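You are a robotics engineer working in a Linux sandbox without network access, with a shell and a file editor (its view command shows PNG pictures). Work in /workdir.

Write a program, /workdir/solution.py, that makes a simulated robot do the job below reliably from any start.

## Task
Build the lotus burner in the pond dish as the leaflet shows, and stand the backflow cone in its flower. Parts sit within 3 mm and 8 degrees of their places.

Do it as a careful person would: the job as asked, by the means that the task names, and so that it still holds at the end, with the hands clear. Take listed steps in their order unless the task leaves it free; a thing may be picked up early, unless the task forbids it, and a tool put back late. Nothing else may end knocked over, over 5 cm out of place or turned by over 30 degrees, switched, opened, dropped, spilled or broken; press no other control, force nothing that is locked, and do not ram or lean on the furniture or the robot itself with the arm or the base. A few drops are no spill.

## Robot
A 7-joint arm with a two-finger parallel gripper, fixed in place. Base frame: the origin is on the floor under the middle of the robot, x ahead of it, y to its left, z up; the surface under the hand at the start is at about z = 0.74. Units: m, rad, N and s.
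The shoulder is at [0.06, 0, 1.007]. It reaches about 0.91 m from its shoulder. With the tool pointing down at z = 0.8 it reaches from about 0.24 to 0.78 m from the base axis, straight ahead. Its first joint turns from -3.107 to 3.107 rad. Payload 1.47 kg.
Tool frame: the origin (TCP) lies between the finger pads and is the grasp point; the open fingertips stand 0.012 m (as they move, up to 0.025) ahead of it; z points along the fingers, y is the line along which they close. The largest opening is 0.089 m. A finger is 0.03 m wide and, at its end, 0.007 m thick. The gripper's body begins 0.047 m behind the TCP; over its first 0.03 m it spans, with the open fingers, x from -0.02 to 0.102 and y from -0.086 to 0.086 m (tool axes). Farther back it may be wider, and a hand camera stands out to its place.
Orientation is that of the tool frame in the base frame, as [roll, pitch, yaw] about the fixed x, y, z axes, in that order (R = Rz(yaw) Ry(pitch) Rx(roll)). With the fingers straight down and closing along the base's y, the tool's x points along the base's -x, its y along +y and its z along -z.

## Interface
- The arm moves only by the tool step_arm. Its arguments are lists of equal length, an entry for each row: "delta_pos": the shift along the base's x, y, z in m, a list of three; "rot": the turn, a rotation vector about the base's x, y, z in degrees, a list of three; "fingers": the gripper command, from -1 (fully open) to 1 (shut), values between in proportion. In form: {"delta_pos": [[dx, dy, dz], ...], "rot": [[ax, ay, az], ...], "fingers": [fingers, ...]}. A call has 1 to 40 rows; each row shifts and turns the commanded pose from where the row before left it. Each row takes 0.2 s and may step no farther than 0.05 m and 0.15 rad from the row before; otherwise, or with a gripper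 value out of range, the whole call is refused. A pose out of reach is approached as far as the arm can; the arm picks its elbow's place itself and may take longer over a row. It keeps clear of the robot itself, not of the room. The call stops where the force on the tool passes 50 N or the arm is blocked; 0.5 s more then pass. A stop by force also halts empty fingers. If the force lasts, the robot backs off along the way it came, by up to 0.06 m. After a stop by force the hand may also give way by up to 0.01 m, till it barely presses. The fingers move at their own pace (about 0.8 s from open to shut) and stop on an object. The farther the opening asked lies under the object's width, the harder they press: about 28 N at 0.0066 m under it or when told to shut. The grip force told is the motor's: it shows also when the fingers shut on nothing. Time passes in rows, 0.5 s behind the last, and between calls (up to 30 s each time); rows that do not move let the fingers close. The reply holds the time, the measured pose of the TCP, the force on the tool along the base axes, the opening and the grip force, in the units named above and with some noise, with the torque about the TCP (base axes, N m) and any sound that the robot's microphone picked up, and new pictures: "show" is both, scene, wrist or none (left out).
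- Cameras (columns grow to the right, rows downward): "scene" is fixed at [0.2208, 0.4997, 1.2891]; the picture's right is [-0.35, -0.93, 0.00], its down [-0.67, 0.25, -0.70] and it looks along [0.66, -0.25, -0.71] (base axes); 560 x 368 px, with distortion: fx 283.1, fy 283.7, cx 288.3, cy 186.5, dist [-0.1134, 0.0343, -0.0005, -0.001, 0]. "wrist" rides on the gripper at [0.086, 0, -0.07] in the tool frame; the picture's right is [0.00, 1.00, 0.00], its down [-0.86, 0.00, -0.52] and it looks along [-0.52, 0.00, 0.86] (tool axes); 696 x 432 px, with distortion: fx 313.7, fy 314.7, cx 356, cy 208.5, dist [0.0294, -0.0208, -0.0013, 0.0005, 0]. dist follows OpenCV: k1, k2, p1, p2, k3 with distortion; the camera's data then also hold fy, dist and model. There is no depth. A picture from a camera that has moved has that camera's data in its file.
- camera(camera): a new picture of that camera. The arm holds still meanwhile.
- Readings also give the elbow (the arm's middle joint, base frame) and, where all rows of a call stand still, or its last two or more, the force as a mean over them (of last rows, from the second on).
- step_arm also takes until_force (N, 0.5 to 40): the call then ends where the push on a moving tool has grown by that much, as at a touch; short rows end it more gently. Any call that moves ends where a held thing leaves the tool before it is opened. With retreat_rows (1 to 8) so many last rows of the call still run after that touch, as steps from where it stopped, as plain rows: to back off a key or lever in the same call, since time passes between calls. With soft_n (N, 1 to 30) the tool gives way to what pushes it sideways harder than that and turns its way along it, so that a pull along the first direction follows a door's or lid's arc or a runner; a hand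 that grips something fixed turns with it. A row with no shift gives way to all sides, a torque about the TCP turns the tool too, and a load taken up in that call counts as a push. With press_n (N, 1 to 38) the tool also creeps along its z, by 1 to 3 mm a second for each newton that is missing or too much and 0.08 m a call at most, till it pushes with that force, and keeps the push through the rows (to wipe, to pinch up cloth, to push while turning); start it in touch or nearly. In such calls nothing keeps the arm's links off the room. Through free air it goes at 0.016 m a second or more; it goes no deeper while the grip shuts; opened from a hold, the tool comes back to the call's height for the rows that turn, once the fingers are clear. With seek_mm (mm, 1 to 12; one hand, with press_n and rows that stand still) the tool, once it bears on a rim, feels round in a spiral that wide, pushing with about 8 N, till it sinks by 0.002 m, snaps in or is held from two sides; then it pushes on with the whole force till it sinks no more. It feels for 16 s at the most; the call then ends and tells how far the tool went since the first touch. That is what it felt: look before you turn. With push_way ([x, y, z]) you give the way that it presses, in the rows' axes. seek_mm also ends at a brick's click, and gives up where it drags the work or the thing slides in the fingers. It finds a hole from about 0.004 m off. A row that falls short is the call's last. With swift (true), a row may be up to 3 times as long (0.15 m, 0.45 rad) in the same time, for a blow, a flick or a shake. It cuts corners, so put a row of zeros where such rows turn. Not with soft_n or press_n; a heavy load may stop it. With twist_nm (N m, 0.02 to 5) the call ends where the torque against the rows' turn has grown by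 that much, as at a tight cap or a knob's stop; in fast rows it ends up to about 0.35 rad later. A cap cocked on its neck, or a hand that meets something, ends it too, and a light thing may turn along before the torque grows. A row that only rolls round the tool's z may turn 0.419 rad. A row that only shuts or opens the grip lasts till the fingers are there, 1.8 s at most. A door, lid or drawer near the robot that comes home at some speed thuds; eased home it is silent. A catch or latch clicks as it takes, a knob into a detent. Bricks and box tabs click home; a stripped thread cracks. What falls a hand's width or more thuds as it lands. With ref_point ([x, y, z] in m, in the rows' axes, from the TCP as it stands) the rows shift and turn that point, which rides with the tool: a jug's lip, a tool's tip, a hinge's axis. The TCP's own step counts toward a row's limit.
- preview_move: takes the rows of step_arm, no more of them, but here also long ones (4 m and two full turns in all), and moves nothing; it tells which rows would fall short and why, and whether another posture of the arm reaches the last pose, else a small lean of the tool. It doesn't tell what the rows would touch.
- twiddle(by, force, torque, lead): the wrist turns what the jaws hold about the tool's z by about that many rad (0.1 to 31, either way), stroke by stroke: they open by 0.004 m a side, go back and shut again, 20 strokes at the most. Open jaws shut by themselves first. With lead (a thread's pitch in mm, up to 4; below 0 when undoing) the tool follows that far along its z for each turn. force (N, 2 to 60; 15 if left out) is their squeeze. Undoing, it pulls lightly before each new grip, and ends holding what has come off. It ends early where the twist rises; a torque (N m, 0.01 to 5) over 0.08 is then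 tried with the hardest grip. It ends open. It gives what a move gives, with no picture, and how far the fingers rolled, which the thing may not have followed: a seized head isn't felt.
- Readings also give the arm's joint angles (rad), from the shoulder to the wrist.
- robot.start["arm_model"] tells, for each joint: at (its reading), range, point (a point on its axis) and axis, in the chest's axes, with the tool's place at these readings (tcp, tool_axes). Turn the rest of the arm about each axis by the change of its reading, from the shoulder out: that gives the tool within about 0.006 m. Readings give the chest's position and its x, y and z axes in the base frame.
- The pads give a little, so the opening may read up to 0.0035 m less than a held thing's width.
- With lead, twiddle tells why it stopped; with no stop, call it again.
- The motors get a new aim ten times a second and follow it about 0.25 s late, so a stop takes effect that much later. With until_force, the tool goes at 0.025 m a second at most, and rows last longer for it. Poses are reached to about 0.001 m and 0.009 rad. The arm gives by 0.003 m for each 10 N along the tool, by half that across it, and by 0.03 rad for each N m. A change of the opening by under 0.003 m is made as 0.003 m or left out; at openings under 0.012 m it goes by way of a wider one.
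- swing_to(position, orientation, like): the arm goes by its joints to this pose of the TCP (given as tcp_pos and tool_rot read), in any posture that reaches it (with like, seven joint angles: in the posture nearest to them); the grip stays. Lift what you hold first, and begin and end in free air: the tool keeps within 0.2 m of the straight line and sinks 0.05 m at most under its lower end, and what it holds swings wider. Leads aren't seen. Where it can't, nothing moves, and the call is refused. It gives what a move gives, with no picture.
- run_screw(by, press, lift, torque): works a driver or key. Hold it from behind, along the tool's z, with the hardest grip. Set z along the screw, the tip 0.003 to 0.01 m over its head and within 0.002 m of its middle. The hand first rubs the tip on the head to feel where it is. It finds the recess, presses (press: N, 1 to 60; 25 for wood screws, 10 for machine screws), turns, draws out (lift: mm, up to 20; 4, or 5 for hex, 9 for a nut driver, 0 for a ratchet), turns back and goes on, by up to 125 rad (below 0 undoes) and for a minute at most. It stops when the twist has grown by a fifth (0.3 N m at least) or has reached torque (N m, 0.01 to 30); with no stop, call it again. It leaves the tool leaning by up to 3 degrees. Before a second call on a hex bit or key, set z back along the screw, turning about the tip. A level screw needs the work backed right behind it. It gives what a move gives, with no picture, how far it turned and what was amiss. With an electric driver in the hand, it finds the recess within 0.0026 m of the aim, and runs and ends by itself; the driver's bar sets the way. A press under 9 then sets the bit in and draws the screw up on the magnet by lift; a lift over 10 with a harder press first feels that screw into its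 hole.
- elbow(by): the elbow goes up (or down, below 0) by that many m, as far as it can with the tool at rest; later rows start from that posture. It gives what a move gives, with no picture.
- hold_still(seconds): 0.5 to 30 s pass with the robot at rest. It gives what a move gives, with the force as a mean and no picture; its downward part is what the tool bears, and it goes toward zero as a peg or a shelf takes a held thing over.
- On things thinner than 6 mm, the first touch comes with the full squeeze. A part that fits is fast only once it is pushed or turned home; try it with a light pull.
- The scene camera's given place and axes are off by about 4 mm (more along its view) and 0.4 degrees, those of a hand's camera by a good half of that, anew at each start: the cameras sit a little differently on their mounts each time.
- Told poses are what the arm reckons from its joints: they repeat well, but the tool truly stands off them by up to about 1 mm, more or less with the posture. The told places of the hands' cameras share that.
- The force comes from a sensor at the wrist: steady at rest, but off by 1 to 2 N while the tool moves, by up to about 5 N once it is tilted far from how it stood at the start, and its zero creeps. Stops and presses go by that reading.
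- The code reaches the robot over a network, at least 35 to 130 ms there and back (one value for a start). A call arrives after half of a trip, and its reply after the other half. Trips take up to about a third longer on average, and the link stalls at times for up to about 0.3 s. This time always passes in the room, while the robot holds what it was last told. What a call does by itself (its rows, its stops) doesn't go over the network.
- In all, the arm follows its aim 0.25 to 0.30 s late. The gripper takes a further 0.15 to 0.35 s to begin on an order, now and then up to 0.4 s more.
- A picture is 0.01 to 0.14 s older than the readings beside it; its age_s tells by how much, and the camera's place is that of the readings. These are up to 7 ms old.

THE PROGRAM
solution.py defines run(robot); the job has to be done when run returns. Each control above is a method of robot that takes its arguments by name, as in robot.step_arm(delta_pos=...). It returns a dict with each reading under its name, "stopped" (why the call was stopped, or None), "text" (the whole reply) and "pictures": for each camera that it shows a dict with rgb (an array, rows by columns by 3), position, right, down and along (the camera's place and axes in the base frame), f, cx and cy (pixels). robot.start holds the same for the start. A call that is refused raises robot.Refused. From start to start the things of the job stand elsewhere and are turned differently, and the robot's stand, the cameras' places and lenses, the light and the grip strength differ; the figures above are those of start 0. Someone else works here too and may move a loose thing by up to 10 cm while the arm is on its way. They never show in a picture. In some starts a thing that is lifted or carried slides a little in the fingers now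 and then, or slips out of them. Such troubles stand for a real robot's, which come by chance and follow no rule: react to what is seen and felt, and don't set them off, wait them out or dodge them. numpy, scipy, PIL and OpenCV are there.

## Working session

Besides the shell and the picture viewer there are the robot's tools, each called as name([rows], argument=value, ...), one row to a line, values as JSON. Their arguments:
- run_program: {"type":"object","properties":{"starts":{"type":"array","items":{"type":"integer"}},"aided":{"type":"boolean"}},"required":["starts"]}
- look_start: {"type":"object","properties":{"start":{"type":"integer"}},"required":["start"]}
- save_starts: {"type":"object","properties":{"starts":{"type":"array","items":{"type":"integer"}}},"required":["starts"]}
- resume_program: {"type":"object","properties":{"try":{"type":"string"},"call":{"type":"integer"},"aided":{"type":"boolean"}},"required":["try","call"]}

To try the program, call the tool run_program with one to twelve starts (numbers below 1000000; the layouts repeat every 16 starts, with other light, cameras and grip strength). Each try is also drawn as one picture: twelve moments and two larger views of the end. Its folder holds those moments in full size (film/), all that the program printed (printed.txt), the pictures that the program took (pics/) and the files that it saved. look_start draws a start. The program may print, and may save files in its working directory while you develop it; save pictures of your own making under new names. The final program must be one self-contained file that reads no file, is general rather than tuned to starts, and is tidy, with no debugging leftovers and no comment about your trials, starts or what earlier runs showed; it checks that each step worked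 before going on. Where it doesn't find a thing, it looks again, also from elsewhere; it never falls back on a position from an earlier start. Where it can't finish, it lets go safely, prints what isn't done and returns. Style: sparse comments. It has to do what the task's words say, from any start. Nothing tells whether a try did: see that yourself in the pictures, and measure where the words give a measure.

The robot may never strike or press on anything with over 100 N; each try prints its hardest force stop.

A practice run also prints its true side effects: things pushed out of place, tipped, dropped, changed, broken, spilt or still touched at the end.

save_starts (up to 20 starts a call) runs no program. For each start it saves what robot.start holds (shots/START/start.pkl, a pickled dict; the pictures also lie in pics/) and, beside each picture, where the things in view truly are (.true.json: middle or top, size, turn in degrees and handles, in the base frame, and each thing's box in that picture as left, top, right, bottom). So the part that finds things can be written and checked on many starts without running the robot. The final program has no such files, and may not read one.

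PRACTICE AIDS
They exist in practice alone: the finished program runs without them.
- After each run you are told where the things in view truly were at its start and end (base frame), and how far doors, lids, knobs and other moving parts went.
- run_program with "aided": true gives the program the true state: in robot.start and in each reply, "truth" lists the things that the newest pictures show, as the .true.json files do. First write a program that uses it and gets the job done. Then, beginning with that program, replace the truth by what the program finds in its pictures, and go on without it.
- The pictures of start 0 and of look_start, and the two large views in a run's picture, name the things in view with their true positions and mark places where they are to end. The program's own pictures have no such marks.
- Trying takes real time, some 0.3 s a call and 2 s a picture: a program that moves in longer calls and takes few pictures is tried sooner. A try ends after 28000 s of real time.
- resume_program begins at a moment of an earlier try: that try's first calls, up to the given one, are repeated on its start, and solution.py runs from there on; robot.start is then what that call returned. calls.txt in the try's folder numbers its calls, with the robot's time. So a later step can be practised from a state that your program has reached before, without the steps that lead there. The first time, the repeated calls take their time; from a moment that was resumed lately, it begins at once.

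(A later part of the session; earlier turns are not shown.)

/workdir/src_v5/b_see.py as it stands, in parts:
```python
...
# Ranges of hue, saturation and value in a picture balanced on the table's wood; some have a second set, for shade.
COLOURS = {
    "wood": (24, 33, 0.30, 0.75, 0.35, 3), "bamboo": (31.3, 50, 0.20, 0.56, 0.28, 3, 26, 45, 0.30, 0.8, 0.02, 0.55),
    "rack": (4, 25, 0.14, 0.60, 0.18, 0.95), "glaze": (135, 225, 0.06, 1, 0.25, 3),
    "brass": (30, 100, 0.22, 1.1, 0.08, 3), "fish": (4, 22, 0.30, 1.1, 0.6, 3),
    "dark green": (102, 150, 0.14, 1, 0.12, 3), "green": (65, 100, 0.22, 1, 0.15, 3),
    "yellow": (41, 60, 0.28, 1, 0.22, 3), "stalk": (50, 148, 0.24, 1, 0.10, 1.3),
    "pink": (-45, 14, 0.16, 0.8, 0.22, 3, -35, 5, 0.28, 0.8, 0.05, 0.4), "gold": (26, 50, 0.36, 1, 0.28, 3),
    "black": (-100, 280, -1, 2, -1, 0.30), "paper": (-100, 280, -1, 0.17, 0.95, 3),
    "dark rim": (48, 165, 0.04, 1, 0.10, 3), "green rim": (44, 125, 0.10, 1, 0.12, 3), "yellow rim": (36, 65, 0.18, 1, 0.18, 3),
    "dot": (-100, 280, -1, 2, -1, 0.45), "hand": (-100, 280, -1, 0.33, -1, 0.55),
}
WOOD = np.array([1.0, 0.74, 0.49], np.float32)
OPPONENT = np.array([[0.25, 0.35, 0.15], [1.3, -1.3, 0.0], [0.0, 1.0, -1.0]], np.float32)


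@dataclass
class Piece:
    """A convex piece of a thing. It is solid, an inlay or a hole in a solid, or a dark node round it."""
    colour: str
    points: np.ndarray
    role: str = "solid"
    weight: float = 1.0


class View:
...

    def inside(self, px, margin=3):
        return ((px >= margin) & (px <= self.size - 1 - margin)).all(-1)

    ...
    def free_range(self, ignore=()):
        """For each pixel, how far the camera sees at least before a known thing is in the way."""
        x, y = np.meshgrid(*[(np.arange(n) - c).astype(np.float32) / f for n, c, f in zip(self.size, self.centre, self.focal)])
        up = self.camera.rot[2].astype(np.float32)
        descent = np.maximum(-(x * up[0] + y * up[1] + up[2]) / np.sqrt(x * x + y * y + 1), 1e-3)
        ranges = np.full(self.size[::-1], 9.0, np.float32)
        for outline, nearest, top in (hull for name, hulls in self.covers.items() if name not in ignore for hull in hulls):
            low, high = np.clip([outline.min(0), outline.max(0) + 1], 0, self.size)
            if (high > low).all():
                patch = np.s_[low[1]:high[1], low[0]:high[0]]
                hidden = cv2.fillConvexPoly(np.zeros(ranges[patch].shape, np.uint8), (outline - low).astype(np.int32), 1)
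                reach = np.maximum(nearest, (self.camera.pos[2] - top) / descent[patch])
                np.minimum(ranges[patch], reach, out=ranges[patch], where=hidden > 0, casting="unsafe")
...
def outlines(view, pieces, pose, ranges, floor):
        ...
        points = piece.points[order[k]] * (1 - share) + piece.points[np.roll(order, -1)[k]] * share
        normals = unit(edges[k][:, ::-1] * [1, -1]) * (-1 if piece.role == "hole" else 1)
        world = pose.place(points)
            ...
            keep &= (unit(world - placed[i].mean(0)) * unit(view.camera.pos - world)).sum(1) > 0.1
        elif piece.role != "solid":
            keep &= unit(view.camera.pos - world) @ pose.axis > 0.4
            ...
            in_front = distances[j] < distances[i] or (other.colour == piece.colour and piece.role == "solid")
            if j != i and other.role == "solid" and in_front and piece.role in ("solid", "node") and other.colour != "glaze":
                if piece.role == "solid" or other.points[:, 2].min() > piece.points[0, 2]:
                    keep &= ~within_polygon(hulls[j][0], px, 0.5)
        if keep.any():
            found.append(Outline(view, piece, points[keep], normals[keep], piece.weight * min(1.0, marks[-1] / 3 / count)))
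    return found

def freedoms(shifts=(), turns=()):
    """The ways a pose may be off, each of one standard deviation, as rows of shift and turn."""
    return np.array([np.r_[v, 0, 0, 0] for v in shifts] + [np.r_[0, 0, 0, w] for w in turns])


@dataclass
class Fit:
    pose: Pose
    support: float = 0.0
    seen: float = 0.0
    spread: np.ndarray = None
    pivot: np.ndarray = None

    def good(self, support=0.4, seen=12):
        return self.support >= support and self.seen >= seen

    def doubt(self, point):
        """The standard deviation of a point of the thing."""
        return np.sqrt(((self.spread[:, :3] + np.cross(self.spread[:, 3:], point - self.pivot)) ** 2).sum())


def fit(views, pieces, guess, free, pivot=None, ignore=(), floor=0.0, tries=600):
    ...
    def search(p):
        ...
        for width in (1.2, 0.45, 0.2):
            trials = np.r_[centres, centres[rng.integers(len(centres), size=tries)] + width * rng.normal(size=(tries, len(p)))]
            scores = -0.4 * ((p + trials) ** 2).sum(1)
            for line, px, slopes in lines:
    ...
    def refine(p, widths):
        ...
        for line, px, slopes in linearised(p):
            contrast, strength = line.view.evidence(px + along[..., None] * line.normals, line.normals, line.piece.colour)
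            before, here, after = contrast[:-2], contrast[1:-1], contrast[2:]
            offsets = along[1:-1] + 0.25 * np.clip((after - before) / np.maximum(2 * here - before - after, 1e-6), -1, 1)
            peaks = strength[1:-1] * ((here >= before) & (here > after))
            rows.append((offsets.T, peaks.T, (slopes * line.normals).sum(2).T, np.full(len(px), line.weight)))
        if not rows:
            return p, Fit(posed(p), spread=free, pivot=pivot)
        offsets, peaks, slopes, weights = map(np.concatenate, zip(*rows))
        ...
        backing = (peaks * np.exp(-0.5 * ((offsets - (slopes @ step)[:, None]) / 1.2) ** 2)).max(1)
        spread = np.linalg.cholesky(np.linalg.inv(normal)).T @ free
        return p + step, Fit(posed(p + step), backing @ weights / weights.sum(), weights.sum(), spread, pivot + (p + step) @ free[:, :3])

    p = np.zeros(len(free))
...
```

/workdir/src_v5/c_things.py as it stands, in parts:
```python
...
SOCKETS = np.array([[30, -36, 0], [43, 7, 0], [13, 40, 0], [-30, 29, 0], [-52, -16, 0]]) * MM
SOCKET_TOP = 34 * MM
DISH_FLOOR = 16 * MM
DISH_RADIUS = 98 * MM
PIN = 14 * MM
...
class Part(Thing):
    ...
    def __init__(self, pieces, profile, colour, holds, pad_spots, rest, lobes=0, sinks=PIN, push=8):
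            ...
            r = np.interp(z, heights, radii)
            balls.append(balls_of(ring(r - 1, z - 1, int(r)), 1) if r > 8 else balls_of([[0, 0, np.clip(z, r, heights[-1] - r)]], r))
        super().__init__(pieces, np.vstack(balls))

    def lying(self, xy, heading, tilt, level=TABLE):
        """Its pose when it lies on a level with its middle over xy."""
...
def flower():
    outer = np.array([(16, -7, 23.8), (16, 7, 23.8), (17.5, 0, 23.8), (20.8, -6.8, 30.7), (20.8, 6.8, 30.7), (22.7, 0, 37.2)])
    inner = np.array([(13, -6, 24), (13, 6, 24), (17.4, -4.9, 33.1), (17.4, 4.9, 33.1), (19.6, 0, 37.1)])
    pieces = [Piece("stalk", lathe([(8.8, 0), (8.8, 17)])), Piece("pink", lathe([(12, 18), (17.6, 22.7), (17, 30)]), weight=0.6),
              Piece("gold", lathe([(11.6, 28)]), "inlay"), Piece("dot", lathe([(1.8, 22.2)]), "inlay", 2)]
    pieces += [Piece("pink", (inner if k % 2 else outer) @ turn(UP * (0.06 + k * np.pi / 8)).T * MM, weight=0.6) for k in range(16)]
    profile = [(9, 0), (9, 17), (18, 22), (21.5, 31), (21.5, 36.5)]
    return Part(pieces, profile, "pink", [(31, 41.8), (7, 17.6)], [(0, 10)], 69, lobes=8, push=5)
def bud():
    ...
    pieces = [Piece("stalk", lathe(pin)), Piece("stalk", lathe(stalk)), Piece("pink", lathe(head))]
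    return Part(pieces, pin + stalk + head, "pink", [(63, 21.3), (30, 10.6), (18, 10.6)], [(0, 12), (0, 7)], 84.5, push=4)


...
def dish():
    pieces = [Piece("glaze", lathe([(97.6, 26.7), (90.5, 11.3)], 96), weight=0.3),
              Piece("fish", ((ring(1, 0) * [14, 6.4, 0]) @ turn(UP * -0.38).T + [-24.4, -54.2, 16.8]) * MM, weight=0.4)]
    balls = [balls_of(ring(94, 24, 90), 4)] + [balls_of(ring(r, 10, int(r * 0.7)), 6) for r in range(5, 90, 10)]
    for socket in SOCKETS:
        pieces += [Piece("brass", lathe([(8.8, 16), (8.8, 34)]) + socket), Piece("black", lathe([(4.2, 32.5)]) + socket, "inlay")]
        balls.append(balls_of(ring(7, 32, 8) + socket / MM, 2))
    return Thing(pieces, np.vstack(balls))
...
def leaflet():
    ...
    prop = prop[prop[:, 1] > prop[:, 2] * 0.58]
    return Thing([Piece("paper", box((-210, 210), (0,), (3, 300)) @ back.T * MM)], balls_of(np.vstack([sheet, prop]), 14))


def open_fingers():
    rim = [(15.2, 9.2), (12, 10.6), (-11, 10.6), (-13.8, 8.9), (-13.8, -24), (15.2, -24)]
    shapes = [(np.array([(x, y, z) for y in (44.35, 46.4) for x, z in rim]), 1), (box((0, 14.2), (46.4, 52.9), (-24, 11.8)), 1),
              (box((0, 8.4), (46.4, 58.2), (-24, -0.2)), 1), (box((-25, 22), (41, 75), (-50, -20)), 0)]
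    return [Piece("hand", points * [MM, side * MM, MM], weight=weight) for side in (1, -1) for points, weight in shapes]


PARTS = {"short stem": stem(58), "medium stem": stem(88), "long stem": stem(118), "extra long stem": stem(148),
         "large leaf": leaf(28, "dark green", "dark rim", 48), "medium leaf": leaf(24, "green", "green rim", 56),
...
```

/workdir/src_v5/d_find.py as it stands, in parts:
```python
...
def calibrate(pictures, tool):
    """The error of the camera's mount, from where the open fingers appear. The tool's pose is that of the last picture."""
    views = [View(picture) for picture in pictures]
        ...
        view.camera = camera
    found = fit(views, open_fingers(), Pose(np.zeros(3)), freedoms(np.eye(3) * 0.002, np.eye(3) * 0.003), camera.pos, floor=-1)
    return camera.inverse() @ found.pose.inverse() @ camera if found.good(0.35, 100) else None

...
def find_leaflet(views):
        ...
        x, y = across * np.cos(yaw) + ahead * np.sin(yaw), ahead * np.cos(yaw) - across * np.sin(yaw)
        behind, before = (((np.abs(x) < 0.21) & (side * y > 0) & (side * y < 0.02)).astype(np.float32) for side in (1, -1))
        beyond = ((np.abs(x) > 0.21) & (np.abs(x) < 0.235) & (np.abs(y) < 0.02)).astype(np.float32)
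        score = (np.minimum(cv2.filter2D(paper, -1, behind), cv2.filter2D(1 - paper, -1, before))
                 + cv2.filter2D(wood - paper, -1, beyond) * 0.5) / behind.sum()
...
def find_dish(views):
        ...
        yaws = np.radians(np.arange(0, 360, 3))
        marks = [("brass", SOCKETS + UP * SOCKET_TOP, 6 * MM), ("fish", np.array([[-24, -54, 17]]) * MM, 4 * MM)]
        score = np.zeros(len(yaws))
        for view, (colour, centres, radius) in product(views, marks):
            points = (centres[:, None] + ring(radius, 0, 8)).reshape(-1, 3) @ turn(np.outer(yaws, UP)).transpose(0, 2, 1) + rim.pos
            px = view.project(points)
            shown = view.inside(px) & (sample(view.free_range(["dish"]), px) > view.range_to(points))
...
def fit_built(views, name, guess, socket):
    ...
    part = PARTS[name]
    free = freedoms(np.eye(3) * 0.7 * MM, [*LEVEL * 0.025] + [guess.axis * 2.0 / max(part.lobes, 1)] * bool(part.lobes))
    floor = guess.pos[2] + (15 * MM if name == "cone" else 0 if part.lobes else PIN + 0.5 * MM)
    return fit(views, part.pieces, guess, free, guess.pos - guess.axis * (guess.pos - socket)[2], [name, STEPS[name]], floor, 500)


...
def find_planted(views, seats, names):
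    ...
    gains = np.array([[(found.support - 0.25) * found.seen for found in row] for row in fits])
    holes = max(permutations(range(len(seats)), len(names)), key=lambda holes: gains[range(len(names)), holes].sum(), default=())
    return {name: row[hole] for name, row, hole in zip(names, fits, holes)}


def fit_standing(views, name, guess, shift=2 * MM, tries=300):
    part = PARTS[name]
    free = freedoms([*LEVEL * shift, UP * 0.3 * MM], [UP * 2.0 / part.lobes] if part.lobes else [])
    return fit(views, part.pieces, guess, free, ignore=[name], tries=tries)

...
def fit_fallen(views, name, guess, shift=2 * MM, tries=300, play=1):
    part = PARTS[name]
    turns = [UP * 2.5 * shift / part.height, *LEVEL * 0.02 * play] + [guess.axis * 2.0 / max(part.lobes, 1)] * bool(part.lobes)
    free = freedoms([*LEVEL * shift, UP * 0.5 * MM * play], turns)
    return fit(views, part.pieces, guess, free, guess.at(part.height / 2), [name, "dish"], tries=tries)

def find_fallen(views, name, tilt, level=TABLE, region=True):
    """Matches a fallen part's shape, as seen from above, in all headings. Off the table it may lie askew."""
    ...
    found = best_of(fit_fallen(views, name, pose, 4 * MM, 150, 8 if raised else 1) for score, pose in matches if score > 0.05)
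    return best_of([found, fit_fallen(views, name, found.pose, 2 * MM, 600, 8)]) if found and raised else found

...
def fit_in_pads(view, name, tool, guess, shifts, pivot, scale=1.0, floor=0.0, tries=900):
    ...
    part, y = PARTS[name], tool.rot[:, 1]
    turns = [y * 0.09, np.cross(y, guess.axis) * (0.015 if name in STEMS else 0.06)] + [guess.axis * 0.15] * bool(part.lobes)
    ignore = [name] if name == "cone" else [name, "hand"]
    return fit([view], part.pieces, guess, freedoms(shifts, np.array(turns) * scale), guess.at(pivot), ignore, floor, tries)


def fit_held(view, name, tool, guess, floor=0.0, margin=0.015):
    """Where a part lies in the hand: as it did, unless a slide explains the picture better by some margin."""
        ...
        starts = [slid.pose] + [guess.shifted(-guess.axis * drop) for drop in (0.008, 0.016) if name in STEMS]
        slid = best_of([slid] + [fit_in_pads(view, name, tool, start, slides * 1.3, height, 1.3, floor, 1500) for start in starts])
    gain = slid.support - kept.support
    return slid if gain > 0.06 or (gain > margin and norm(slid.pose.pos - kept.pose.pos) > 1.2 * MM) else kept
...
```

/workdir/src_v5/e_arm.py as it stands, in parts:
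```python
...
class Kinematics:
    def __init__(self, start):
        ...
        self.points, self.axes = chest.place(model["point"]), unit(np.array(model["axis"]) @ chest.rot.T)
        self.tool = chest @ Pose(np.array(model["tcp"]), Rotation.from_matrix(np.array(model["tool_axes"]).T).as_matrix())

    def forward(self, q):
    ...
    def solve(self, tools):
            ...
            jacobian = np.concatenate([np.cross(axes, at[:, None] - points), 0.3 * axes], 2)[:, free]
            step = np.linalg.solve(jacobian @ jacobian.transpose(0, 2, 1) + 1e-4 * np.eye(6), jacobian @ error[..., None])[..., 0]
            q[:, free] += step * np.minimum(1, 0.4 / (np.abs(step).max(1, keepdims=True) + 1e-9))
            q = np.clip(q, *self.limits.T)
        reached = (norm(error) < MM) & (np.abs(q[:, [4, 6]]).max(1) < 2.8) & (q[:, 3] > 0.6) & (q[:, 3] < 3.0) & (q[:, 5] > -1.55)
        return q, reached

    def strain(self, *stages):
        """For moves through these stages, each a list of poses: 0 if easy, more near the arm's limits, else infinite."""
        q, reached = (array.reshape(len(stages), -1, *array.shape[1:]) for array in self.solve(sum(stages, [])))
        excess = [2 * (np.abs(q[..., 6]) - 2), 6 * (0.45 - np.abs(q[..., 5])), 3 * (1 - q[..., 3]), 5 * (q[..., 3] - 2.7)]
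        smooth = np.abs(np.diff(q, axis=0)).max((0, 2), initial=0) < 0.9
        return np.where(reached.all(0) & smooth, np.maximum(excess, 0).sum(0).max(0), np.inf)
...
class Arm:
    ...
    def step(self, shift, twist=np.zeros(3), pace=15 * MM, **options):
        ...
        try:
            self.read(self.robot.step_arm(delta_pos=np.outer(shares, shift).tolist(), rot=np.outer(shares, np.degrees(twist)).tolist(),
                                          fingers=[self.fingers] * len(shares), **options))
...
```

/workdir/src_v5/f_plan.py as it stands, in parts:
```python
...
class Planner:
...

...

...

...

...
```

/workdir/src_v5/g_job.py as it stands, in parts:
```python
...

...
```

```bash
cd /workdir; cat > tidy1.py <<'EOF'
from ed import *
between('src/b_see.py','COLOURS = {','WOOD = np','''COLOURS = {
    "wood": [(24, 33, 0.30, 0.75, 0.35, 3)],
    "paper": [(-100, 280, -1, 0.17, 0.95, 3)],
    "rack": [(4, 25, 0.14, 0.60, 0.18, 0.95)],
    "glaze": [(135, 225, 0.06, 1, 0.25, 3)],
    "brass": [(30, 100, 0.22, 1.1, 0.08, 3)],
    "fish": [(4, 22, 0.30, 1.1, 0.6, 3)],
    "bamboo": [(31.3, 50, 0.20, 0.56, 0.28, 3), (26, 45, 0.30, 0.8, 0.02, 0.55)],
    "dark green": [(102, 150, 0.14, 1, 0.12, 3)],
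    "green": [(65, 100, 0.22, 1, 0.15, 3)],
    "yellow": [(41, 60, 0.28, 1, 0.22, 3)],
    "dark rim": [(48, 165, 0.04, 1, 0.10, 3)],
    "green rim": [(44, 125, 0.10, 1, 0.12, 3)],
    "yellow rim": [(36, 65, 0.18, 1, 0.18, 3)],
    "stalk": [(50, 148, 0.24, 1, 0.10, 1.3)],
    "pink": [(-45, 14, 0.16, 0.8, 0.22, 3), (-35, 5, 0.28, 0.8, 0.05, 0.4)],
    "gold": [(26, 50, 0.36, 1, 0.28, 3)],
    "black": [(-100, 280, -1, 2, -1, 0.30)],
    "dot": [(-100, 280, -1, 2, -1, 0.45)],
    "hand": [(-100, 280, -1, 0.33, -1, 0.55)],
}
''')
sub('src/b_see.py',[
('''        x, y = np.meshgrid(*[(np.arange(n) - c).astype(np.float32) / f for n, c, f in zip(self.size, self.centre, self.focal)])
''','''        lens = zip(self.size, self.centre, self.focal)
        x, y = np.meshgrid(*[(np.arange(n) - centre).astype(np.float32) / focal for n, centre, focal in lens])
'''),
('''        for outline, nearest, top in (hull for name, hulls in self.covers.items() if name not in ignore for hull in hulls):
''','''        hulls = [hull for name, cover in self.covers.items() if name not in ignore for hull in cover]
        for outline, nearest, top in hulls:
'''),
('''                hidden = cv2.fillConvexPoly(np.zeros(ranges[patch].shape, np.uint8), (outline - low).astype(np.int32), 1)
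''','''                hidden = np.zeros(ranges[patch].shape, np.uint8)
                cv2.fillConvexPoly(hidden, (outline - low).astype(np.int32), 1)
'''),
('''            if j != i and other.role == "solid" and in_front and piece.role in ("solid", "node") and other.colour != "glaze":
                if piece.role == "solid" or other.points[:, 2].min() > piece.points[0, 2]:
                    keep &= ~within_polygon(hulls[j][0], px, 0.5)
''','''            if j != i and in_front and other.role == "solid" and other.colour != "glaze":
                if piece.role == "solid" or (piece.role == "node" and other.points[:, 2].min() > piece.points[0, 2]):
                    keep &= ~within_polygon(hulls[j][0], px, 0.5)
'''),
('''            found.append(Outline(view, piece, points[keep], normals[keep], piece.weight * min(1.0, marks[-1] / 3 / count)))
''','''            weight = piece.weight * min(1.0, marks[-1] / 3 / count)
            found.append(Outline(view, piece, points[keep], normals[keep], weight))
'''),
('''            trials = np.r_[centres, centres[rng.integers(len(centres), size=tries)] + width * rng.normal(size=(tries, len(p)))]
''','''            parents = centres[rng.integers(len(centres), size=tries)]
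            trials = np.r_[centres, parents + width * rng.normal(size=parents.shape)]
'''),
('''            contrast, strength = line.view.evidence(px + along[..., None] * line.normals, line.normals, line.piece.colour)
''','''            probes = px + along[..., None] * line.normals
            contrast, strength = line.view.evidence(probes, line.normals, line.piece.colour)
'''),
('''            offsets = along[1:-1] + 0.25 * np.clip((after - before) / np.maximum(2 * here - before - after, 1e-6), -1, 1)
''','''            bend = np.maximum(2 * here - before - after, 1e-6)
            offsets = along[1:-1] + 0.25 * np.clip((after - before) / bend, -1, 1)
'''),
('''        spread = np.linalg.cholesky(np.linalg.inv(normal)).T @ free
        return p + step, Fit(posed(p + step), backing @ weights / weights.sum(), weights.sum(), spread, pivot + (p + step) @ free[:, :3])
''','''        return p + step, Fit(posed(p + step), backing @ weights / weights.sum(), weights.sum())
'''),
('Fit(posed(p), spread=free, pivot=pivot)','Fit(posed(p))'),
('''class Fit:
    pose: Pose
    support: float = 0.0
    seen: float = 0.0
    spread: np.ndarray = None
    pivot: np.ndarray = None

    def good(self, support=0.4, seen=12):
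        return self.support >= support and self.seen >= seen

    def doubt(self, point):
        """The standard deviation of a point of the thing."""
        return np.sqrt(((self.spread[:, :3] + np.cross(self.spread[:, 3:], point - self.pivot)) ** 2).sum())
''','''class Fit:
    """A pose, the share of its outline that lies on edges in the pictures, and how much of it is in sight."""
    pose: Pose
    support: float = 0.0
    seen: float = 0.0

    def good(self, support, seen):
        return self.support >= support and self.seen >= seen
'''),
('''It is solid, an inlay or a hole in a solid, or a dark node round it."""''','''It is solid, an inlay in a solid, or a dark node round it."""'''),
(''' * [1, -1]) * (-1 if piece.role == "hole" else 1)''',''' * [1, -1])'''),
('''        elif piece.role != "solid":''','''        elif piece.role == "inlay":'''),
])
sub('src/c_things.py',[
('''            balls.append(balls_of(ring(r - 1, z - 1, int(r)), 1) if r > 8 else balls_of([[0, 0, np.clip(z, r, heights[-1] - r)]], r))
''','''            if r > 8:
                balls.append(balls_of(ring(r - 1, z - 1, int(r)), 1))
            else:
                balls.append(balls_of([[0, 0, np.clip(z, r, heights[-1] - r)]], r))
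'''),
('''    outer = np.array([(16, -7, 23.8), (16, 7, 23.8), (17.5, 0, 23.8), (20.8, -6.8, 30.7), (20.8, 6.8, 30.7), (22.7, 0, 37.2)])
    inner = np.array([(13, -6, 24), (13, 6, 24), (17.4, -4.9, 33.1), (17.4, 4.9, 33.1), (19.6, 0, 37.1)])
    pieces = [Piece("stalk", lathe([(8.8, 0), (8.8, 17)])), Piece("pink", lathe([(12, 18), (17.6, 22.7), (17, 30)]), weight=0.6),
              Piece("gold", lathe([(11.6, 28)]), "inlay"), Piece("dot", lathe([(1.8, 22.2)]), "inlay", 2)]
    pieces += [Piece("pink", (inner if k % 2 else outer) @ turn(UP * (0.06 + k * np.pi / 8)).T * MM, weight=0.6) for k in range(16)]
''','''    outer = [(16, -7, 23.8), (16, 7, 23.8), (17.5, 0, 23.8), (20.8, -6.8, 30.7), (20.8, 6.8, 30.7), (22.7, 0, 37.2)]
    inner = [(13, -6, 24), (13, 6, 24), (17.4, -4.9, 33.1), (17.4, 4.9, 33.1), (19.6, 0, 37.1)]
    pieces = [Piece("stalk", lathe([(8.8, 0), (8.8, 17)])),
              Piece("pink", lathe([(12, 18), (17.6, 22.7), (17, 30)]), weight=0.6),
              Piece("gold", lathe([(11.6, 28)]), "inlay"),
              Piece("dot", lathe([(1.8, 22.2)]), "inlay", 2)]
    for k, petal in enumerate([outer, inner] * 8):
        pieces.append(Piece("pink", np.array(petal) @ turn(UP * (0.06 + k * np.pi / 8)).T * MM, weight=0.6))
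'''),
('''    return Part(pieces, pin + stalk + head, "pink", [(63, 21.3), (30, 10.6), (18, 10.6)], [(0, 12), (0, 7)], 84.5, push=4)
''','''    holds = [(63, 21.3), (30, 10.6), (18, 10.6)]
    return Part(pieces, pin + stalk + head, "pink", holds, [(0, 12), (0, 7)], 84.5, push=4)
'''),
('''    pieces = [Piece("glaze", lathe([(97.6, 26.7), (90.5, 11.3)], 96), weight=0.3),
              Piece("fish", ((ring(1, 0) * [14, 6.4, 0]) @ turn(UP * -0.38).T + [-24.4, -54.2, 16.8]) * MM, weight=0.4)]
''','''    fish = (ring(1, 0) * [14, 6.4, 0]) @ turn(UP * -0.38).T * MM + FISH
    pieces = [Piece("glaze", lathe([(97.6, 26.7), (90.5, 11.3)], 96), weight=0.3), Piece("fish", fish, weight=0.4)]
'''),
('''SOCKET_TOP = 34 * MM
''','''SOCKET_TOP = 34 * MM
FISH = np.array([-24.4, -54.2, 16.8]) * MM
'''),
('''        pieces += [Piece("brass", lathe([(8.8, 16), (8.8, 34)]) + socket), Piece("black", lathe([(4.2, 32.5)]) + socket, "inlay")]
''','''        pieces.append(Piece("brass", lathe([(8.8, 16), (8.8, 34)]) + socket))
        pieces.append(Piece("black", lathe([(4.2, 32.5)]) + socket, "inlay"))
'''),
('''    return Thing([Piece("paper", box((-210, 210), (0,), (3, 300)) @ back.T * MM)], balls_of(np.vstack([sheet, prop]), 14))
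''','''    page = Piece("paper", box((-210, 210), (0,), (3, 300)) @ back.T * MM)
    return Thing([page], balls_of(np.vstack([sheet, prop]), 14))
'''),
('''    shapes = [(np.array([(x, y, z) for y in (44.35, 46.4) for x, z in rim]), 1), (box((0, 14.2), (46.4, 52.9), (-24, 11.8)), 1),
              (box((0, 8.4), (46.4, 58.2), (-24, -0.2)), 1), (box((-25, 22), (41, 75), (-50, -20)), 0)]
    return [Piece("hand", points * [MM, side * MM, MM], weight=weight) for side in (1, -1) for points, weight in shapes]
''','''    shapes = [(np.array([(x, y, z) for y in (44.35, 46.4) for x, z in rim]), 1),
              (box((0, 14.2), (46.4, 52.9), (-24, 11.8)), 1),
              (box((0, 8.4), (46.4, 58.2), (-24, -0.2)), 1),
              (box((-25, 22), (41, 75), (-50, -20)), 0)]
    return [Piece("hand", shape * [MM, side * MM, MM], weight=weight) for side in (1, -1) for shape, weight in shapes]
'''),
('''    return np.array([
        [(-16, 16), (w, w + 8), (tip - 40, tip)], [(-10, 10), (w, w + 14), (tip - 40, tip - 12)],
        [(-16, 16), (w, w + 30), (tip - 52, tip - 40)], [(-14, 14), (w, w + 50), (tip - 90, tip - 52)],
        [(-26, 26), (-53, 53), (-85, -46)], [(-38, 38), (-55, 55), (-190, -85)], [(-50, 50), (-50, 50), (-300, -190)],
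        [(-59, -30), (-18, 18), (-127, -85)], [(72, 113), (-18, 18), (-103, -66)], [(30, 80), (-8, 8), (-135, -85)]]) * MM
''','''    finger = [[(-16, 16), (w, w + 8), (tip - 40, tip)], [(-10, 10), (w, w + 14), (tip - 40, tip - 12)],
              [(-16, 16), (w, w + 30), (tip - 52, tip - 40)], [(-14, 14), (w, w + 50), (tip - 90, tip - 52)]]
    body = [[(-26, 26), (-53, 53), (-85, -46)], [(-38, 38), (-55, 55), (-190, -85)],
            [(-50, 50), (-50, 50), (-300, -190)], [(-59, -30), (-18, 18), (-127, -85)]]
    camera = [[(72, 113), (-18, 18), (-103, -66)], [(30, 80), (-8, 8), (-135, -85)]]
    return np.array(finger + body + camera) * MM
'''),
])
sub('src/d_find.py',[
('''"""The error of the camera's mount, from where the open fingers appear. The tool's pose is that of the last picture."""''','''"""The error of the camera's mount, from where the open fingers appear. The tool is as in the last picture."""'''),
('''    found = fit(views, open_fingers(), Pose(np.zeros(3)), freedoms(np.eye(3) * 0.002, np.eye(3) * 0.003), camera.pos, floor=-1)
''','''    free = freedoms(np.eye(3) * 0.002, np.eye(3) * 0.003)
    found = fit(views, open_fingers(), Pose(np.zeros(3)), free, camera.pos, floor=-1)
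'''),
('''        behind, before = (((np.abs(x) < 0.21) & (side * y > 0) & (side * y < 0.02)).astype(np.float32) for side in (1, -1))
        beyond = ((np.abs(x) > 0.21) & (np.abs(x) < 0.235) & (np.abs(y) < 0.02)).astype(np.float32)
''','''        strip, page = np.abs(y) < 0.02, np.abs(x) < 0.21
        behind, before, beyond = (strip & [page & (y > 0), page & (y < 0), ~page & (np.abs(x) < 0.235)]).astype("f4")
'''),
('''np.array([[-24, -54, 17]]) * MM, 4 * MM)]''','''FISH[None], 4 * MM)]'''),
('''            points = (centres[:, None] + ring(radius, 0, 8)).reshape(-1, 3) @ turn(np.outer(yaws, UP)).transpose(0, 2, 1) + rim.pos
''','''            spots = (centres[:, None] + ring(radius, 0, 8)).reshape(-1, 3)
            points = spots @ turn(np.outer(yaws, UP)).transpose(0, 2, 1) + rim.pos
'''),
('''    free = freedoms(np.eye(3) * 0.7 * MM, [*LEVEL * 0.025] + [guess.axis * 2.0 / max(part.lobes, 1)] * bool(part.lobes))
''','''    free = freedoms(np.eye(3) * 0.7 * MM, [*LEVEL * 0.025, *part.spins(guess.axis)])
'''),
('''    return fit(views, part.pieces, guess, free, guess.pos - guess.axis * (guess.pos - socket)[2], [name, STEPS[name]], floor, 500)
''','''    pivot = guess.at(socket[2] - guess.pos[2])
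    return fit(views, part.pieces, guess, free, pivot, [name, STEPS[name]], floor, 500)
'''),
('''    holes = max(permutations(range(len(seats)), len(names)), key=lambda holes: gains[range(len(names)), holes].sum(), default=())
''','''    choices = permutations(range(len(seats)), len(names))
    holes = max(choices, key=lambda choice: gains[range(len(names)), choice].sum(), default=())
'''),
('''    free = freedoms([*LEVEL * shift, UP * 0.3 * MM], [UP * 2.0 / part.lobes] if part.lobes else [])
''','''    free = freedoms([*LEVEL * shift, UP * 0.3 * MM], part.spins(UP))
'''),
('''    turns = [UP * 2.5 * shift / part.height, *LEVEL * 0.02 * play] + [guess.axis * 2.0 / max(part.lobes, 1)] * bool(part.lobes)
''','''    turns = [UP * 2.5 * shift / part.height, *LEVEL * 0.02 * play, *part.spins(guess.axis)]
'''),
('''    turns = [y * 0.09, np.cross(y, guess.axis) * (0.015 if name in STEMS else 0.06)] + [guess.axis * 0.15] * bool(part.lobes)
    ignore = [name] if name == "cone" else [name, "hand"]
    return fit([view], part.pieces, guess, freedoms(shifts, np.array(turns) * scale), guess.at(pivot), ignore, floor, tries)
''','''    turns = [y * 0.09, np.cross(y, guess.axis) * (0.015 if name in STEMS else 0.06)]
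    turns += [guess.axis * 0.15] if part.lobes else []
    ignore = [name] if name == "cone" else [name, "hand"]
    free = freedoms(shifts, np.array(turns) * scale)
    return fit([view], part.pieces, guess, free, guess.at(pivot), ignore, floor, tries)
'''),
('''        slid = best_of([slid] + [fit_in_pads(view, name, tool, start, slides * 1.3, height, 1.3, floor, 1500) for start in starts])
''','''        wider = [fit_in_pads(view, name, tool, start, slides * 1.3, height, 1.3, floor, 1500) for start in starts]
        slid = best_of([slid, *wider])
'''),
])
between('src/d_find.py','def find_fallen','    return best_of([found, fit_fallen','''def match_from_above(maps, solids, pose):
    """How well and where the shapes of coloured solids, at a pose about the origin, match plan views of the colours."""
    shapes, score = {colour: np.zeros((91, 91), np.float32) for colour in maps}, 0
    for colour, points in solids:
        cells = np.round(pose.place(points)[:, :2] / CELL + 45).astype(np.int32)
        cv2.fillConvexPoly(shapes[colour], cv2.convexHull(cells), 1)
    for colour, shape in shapes.items():
        halo = cv2.dilate(shape, np.ones((9, 9))) - shape
        score = score + cv2.filter2D(maps[colour], -1, shape - halo * shape.sum() / halo.sum())
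    return score.max() / sum(shapes.values()).sum(), GRID.reshape(-1, 2)[score.argmax()]


def find_fallen(views, name, tilt, level=TABLE, region=True):
    """Matches a fallen part's shape in all headings. Off the table it may lie askew."""
    part, raised = PARTS[name], level > TABLE
    solids = [(part.colour if "leaf" in name else piece.colour, piece.points)
              for piece in part.pieces if piece.role == "solid"]
    z = part.lying(np.zeros(2), 0, tilt, level).at(part.height / 2)[2]
    maps = {colour: plan_view(views, colour, z, [name] + ["dish"] * raised) * region for colour in dict(solids)}
    headings = np.arange(0, 180, 4) if name in STEMS else np.arange(0, 360, 15 if np.sin(tilt) > 0.1 else 130)
    matches = []
    for heading in np.radians(headings):
        score, xy = match_from_above(maps, solids, part.lying(np.zeros(2), heading, tilt, level))
        if name in STEMS and np.cos(heading - azimuth(xy)) > 0:
            heading += np.pi  # Its ends are alike, and the nearer one is easier to hold.
        if score > 0.05:
            matches.append((score, part.lying(xy, heading, tilt, level)))
    matches = sorted(matches, key=lambda match: -match[0])[:24 if "leaf" in name else 8]
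    found = best_of(fit_fallen(views, name, pose, 4 * MM, 150, 8 if raised else 1) for _, pose in matches)
''')
sub('src/c_things.py',[
('''    def lying(self, xy,''','''    def spins(self, axis):
        """The turns about its axis that a picture can tell."""
        return [axis * 2.0 / self.lobes] if self.lobes else []

    def lying(self, xy,'''),
])
sub('src/e_arm.py',[
('''        self.tool = chest @ Pose(np.array(model["tcp"]), Rotation.from_matrix(np.array(model["tool_axes"]).T).as_matrix())
''','''        facing = Rotation.from_matrix(np.array(model["tool_axes"]).T).as_matrix()
        self.tool = chest @ Pose(np.array(model["tcp"]), facing)
'''),
('''            step = np.linalg.solve(jacobian @ jacobian.transpose(0, 2, 1) + 1e-4 * np.eye(6), jacobian @ error[..., None])[..., 0]
''','''            normal = jacobian @ jacobian.transpose(0, 2, 1) + 1e-4 * np.eye(6)
            step = np.linalg.solve(normal, jacobian @ error[..., None])[..., 0]
'''),
('''        reached = (norm(error) < MM) & (np.abs(q[:, [4, 6]]).max(1) < 2.8) & (q[:, 3] > 0.6) & (q[:, 3] < 3.0) & (q[:, 5] > -1.55)
        return q, reached
''','''        in_range = (np.abs(q[:, [4, 6]]).max(1) < 2.8) & (q[:, 3] > 0.6) & (q[:, 3] < 3.0) & (q[:, 5] > -1.55)
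        return q, in_range & (norm(error) < MM)
'''),
('''"""For moves through these stages, each a list of poses: 0 if easy, more near the arm's limits, else infinite."""''','''"""For moves through stages, each a list of poses: 0 if easy, more near the arm's limits, else infinite."""'''),
('''        excess = [2 * (np.abs(q[..., 6]) - 2), 6 * (0.45 - np.abs(q[..., 5])), 3 * (1 - q[..., 3]), 5 * (q[..., 3] - 2.7)]
''','''        elbow, wrist, roll = q[..., 3], q[..., 5], q[..., 6]
        excess = [2 * (np.abs(roll) - 2), 6 * (0.45 - np.abs(wrist)), 3 * (1 - elbow), 5 * (elbow - 2.7)]
'''),
('''        try:
            self.read(self.robot.step_arm(delta_pos=np.outer(shares, shift).tolist(), rot=np.outer(shares, np.degrees(twist)).tolist(),
                                          fingers=[self.fingers] * len(shares), **options))
''','''        shifts, turns = np.outer(shares, shift).tolist(), np.outer(shares, np.degrees(twist)).tolist()
        try:
            self.read(self.robot.step_arm(delta_pos=shifts, rot=turns, fingers=[self.fingers] * len(shares), **options))
'''),
])
sub('src/f_plan.py',[
('''        middle = place.at(PARTS[load.name].height / 2)
        return [Stand(cost, first.turned(rot, middle), lift) for cost, rot in zip(0.3 * np.abs(YAWS) + 6 * top_away, turns)]
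''','''        costs, middle = 0.3 * np.abs(YAWS) + 6 * top_away, place.at(PARTS[load.name].height / 2)
        return [Stand(cost, first.turned(rot, middle), lift) for cost, rot in zip(costs, turns)]
'''),
('''            strains = self.kinematics.strain([stand.tool for stand in stands], [stand.top.shifted(UP * 0.01) for stand in stands])
            costs = strains + [stand.cost for stand in stands]
''','''            lows, highs = [stand.tool for stand in stands], [stand.top.shifted(UP * 0.01) for stand in stands]
            costs = self.kinematics.strain(lows, highs) + [stand.cost for stand in stands]
'''),
('''                    cost += crowding(clearance(line[2:], opening + 0.006, balls)) + self.blindness(line[2], place, load.name)
''','''                    cost += crowding(clearance(line[2:], opening + 0.006, balls))
                    cost += self.blindness(line[2], place, load.name)
'''),
('''        holds, leans = (part.holds, ANY_LEANS) if target.fallen else (part.holds[:1], STEEP_LEANS if source.fallen else LEANS)
''','''        holds = part.holds if target.fallen else part.holds[:1]
        leans = ANY_LEANS if target.fallen else STEEP_LEANS if source.fallen else LEANS
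'''),
('''"""A grip that serves both for taking a part and for setting it: its cost, the load and the stand for taking it."""''','''"""A grip that serves both to take a part and to set it: its cost, the load and the stand for taking it."""'''),
('''        return [seat for seat in rack_seats(self.poses["rack"]) if all(norm(seat.pos - pose.pos) > 0.02 for pose in others)]
''','''        seats = rack_seats(self.poses["rack"])
        return [seat for seat in seats if all(norm(seat.pos - pose.pos) > 0.02 for pose in others)]
'''),
('''        spots = [standing((a + b) / 2) for a, b in combinations_with_replacement(self.ground, 2)]
        return sorted(spots, key=lambda spot: 0.2 * abs(norm(spot.pos[:2]) - 0.6) - min(0.15, norm(balls - spot.pos[:2]).min()))[:4]
''','''        spots = [(a + b) / 2 for a, b in combinations_with_replacement(self.ground, 2)]
        spots.sort(key=lambda xy: 0.2 * abs(norm(xy) - 0.6) - min(0.15, norm(balls - xy).min()))
        return [standing(xy) for xy in spots[:4]]
'''),
('''"""A part and a spot to stand or lay it on first, if that makes the way of this one to its target much easier."""''','''"""A part and a spot to stand or lay it on first, if that much eases the way of this one to its target."""'''),
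('''            neighbours = [other for other in STEMS if other in self.poses and 0 < norm(self.poses[other].pos - source.pos) < 0.06]
''','''            neighbours = [other for other in STEMS if 0 < norm(self.poses.get(other, source).pos - source.pos) < 0.06]
'''),
('''            return name, PARTS[name].lying(self.clearings(name)[0].pos[:2], 0, max(PARTS[name].rest, source.tilt - 1.35))
''','''            tilt = max(PARTS[name].rest, source.tilt - 1.35)
            return name, PARTS[name].lying(self.clearings(name)[0].pos[:2], 0, tilt)
'''),
('''"""Poses of the tool from which the camera looks at a point, in the order of a cost of the tool's pose and the line of sight."""''','''"""Poses of the tool from which the camera looks at a point, by a cost of the pose and the line of sight."""'''),
('''        hubs = [[self.hub(end, rise, reach) for end in (tool, goal)] for rise in (0.04, 0.1, 0.17) for reach in (0.7, 0.55, 0.45)]
''','''        hubs = [[self.hub(end, rise, reach) for end in (tool, goal)]
                for rise, reach in product((0.04, 0.1, 0.17), (0.7, 0.55, 0.45))]
'''),
])
sub('src/g_job.py',[
('''        for tool in self.planner.viewpoints(rack.at(0.06), 0.3, (0.6, 0.8), lambda _, sight: -3 * abs(sight @ rack.rot[:, 1]))[:2]:
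''','''        across = rack.rot[:, 1]
        tools = self.planner.viewpoints(rack.at(0.06), 0.3, (0.6, 0.8), lambda _, sight: -3 * abs(sight @ across))
        for tool in tools[:2]:
'''),
('''        for tool in self.planner.viewpoints(aim, 0.25, (0.4, 0.7), lambda tool, _: self.planner.blindness(tool, place, name))[:4:3]:
''','''        tools = self.planner.viewpoints(aim, 0.25, (0.4, 0.7), lambda at, _: self.planner.blindness(at, place, name))
        for tool in tools[:4:3]:
'''),
('''        point = grip.at(load.height)
        load.grip = grip.turned(swing_between(grip.axis, unit(grip.axis * [1, 0, 1])), point).shifted(point * [0, -1, 0])
''','''        point, squaring = grip.at(load.height), swing_between(grip.axis, unit(grip.axis * [1, 0, 1]))
        load.grip = grip.turned(squaring, point).shifted(point * [0, -1, 0])
'''),
('''            if self.aim(host) and self.creep(self.tool_for(self.seat(host)).shifted(UP * stand.lift)) and self.insert(host):
                return stand.top.pos[2]
''','''            if self.aim(host) and self.creep(self.tool_for(self.seat(host)).shifted(UP * stand.lift)):
                if self.insert(host):
                    return stand.top.pos[2]
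'''),
('''        for tool in self.planner.viewpoints(self.poses["dish"].at(0.1), 0.3, (0.05, 0.25), lambda _, sight: 10 * sight[2])[:1]:
''','''        tools = self.planner.viewpoints(self.poses["dish"].at(0.1), 0.3, (0.05, 0.25), lambda _, sight: 10 * sight[2])
        for tool in tools[:1]:
'''),
])
EOF
python3 tidy1.py && ./build.sh && awk 'length>120{print NR": "$0}' solution.py
cat > unused.py <<'EOF'
import ast,collections
src=open('solution.py').read(); t=ast.parse(src)
loads=collections.Counter()
for n in ast.walk(t):
    if isinstance(n,ast.Name) and isinstance(n.ctx,ast.Load): loads[n.id]+=1
    if isinstance(n,ast.Attribute) and isinstance(n.ctx,ast.Load): loads[n.attr]+=1
for n in ast.walk(t):
    if isinstance(n,(ast.FunctionDef,ast.ClassDef)) and not loads[n.name] and not n.name.startswith('__'): print('def',n.name)
    if isinstance(n,(ast.Import,ast.ImportFrom)):
        for a in n.names:
            if not loads[a.asname or a.name]: print('import',a.name)
    if isinstance(n,ast.Attribute) and isinstance(n.ctx,ast.Store) and not loads[n.attr]: print('attr',n.attr)
    if isinstance(n,ast.FunctionDef):
        l={m.id for m in ast.walk(n) if isinstance(m,ast.Name) and isinstance(m.ctx,ast.Load)}
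        s={m.id for m in ast.walk(n) if isinstance(m,ast.Name) and isinstance(m.ctx,ast.Store)}|{a.arg for a in n.args.args}
        for x in s-l-{'_','self'}: print('local',n.name,x)
for n in t.body:
    if isinstance(n,ast.Assign):
        for x in ast.walk(n.targets[0]):
            if isinstance(x,ast.Name) and not loads[x.id]: print('global',x.id)
import solution
for c in solution.COLOURS:
    if src.count(f'"{c}"')<2: print('colour',c)
EOF
python3 unused.py; grep -n "play\b\|limit\b" solution.py | head -30
```

```text
1600 solution.py
def run
def on_level
692:def fit_planted(views, name, seat, tries=300, play=1.2 * MM):
694:    free = freedoms([*LEVEL * play, UP * 0.3 * MM], LEVEL * 0.006)
734:def fit_fallen(views, name, guess, shift=2 * MM, tries=300, play=1):
736:    turns = [UP * 2.5 * shift / part.height, *LEVEL * 0.02 * play, *part.spins(guess.axis)]
737:    free = freedoms([*LEVEL * shift, UP * 0.5 * MM * play], turns)
1026:    def stand(self, load, place, taking=False, limit=np.inf):
1028:        balls, opening, best = self.balls([load.name]), load.width + (0.014 if taking else 0.005), Stand(limit)
1069:    def transfer(self, name, target, limit=np.inf):
1071:        pose, best = self.poses[name], (limit, None, None)
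```

```bash
cd /workdir; cat > tidy2.py <<'EOF'
from ed import *
between('src/b_see.py','    def on_level','    def inside','')
sub('src/d_find.py',[('tries=300, play=1.2 * MM):','tries=300):'),('[*LEVEL * play, UP * 0.3 * MM]','[*LEVEL * 1.2 * MM, UP * 0.3 * MM]')])
sub('src/g_job.py',[('if name in self.racked and self.refit("rack", view) is False or self.refit','if (name in self.racked and self.refit("rack", view) is False) or self.refit')])
EOF
python3 tidy2.py && ./build.sh && awk 'length>120{print NR": "$0}' solution.py; python3 unused.py; grep -n "open(\|truth\|pickle\|print(" solution.py; cp -r src src_v6; cat score.py; ls; ls tries 2>/dev/null | tail -3
```

```text
1594 solution.py
def run
1578:                print(f"Trouble: {trouble}.")
1589:        print("The lotus burner is built and the cone stands in its flower.")
1594:        print(f"Not done: {trouble}. Not in place: {left or 'no part'}.")
"""score.py NNN : last known true offsets (mm/deg) of each part from its place"""
from e_find import *
for d in sorted(sum([glob.glob(f'runs/{b}_start*') for b in sys.argv[1].split(',')],[]),key=lambda d:int(d.split('start')[1])):
    L=pickle.load(open(d+'/log.pkl','rb')); T={}
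    for e in L: T.update(truth(e))
    D=tpose(T['dish']); o=[]
    for n in STEPS:
        t=T[n]; off=norm(np.array(t['centre'])-place_of(n,D).at(t['size'][2]/2 if t['tilt']<2 else PARTS[n].height/2))*1000
        o.append(f"{off:.1f}/{t['tilt']}"+'!'*int(off>2.4 or t['tilt']>4))
    print(d[5:].ljust(14),' '.join(o))
aided.py
base.py
build.sh
bundle.py
c1.py
dev.py
devhooks.py
devmodes.py
e1.py
e2.py
e3.py
e_close.py
e_find.py
e_gain.py
e_heap.py
e_held.py
e_home.py
e_lie.py
e_plan.py
e_rec.py
e_rep.py
e_seq.py
e_slide.py
ed.py
fing.py
grid.py
lib.py
mkheld.py
modes.py
mont.py
old_geom.py
pics
pv.py
rect.py
rep.py
runs
score.py
shots
solution.py
src
src_v1
src_v2
src_v3
src_v4
src_v5
src_v6
start0
sups.py
t1.py
t2.py
t3.py
t4.py
t5.py
t6.py
tidy1.py
tidy2.py
tmp
unused.py
vheld.py
```

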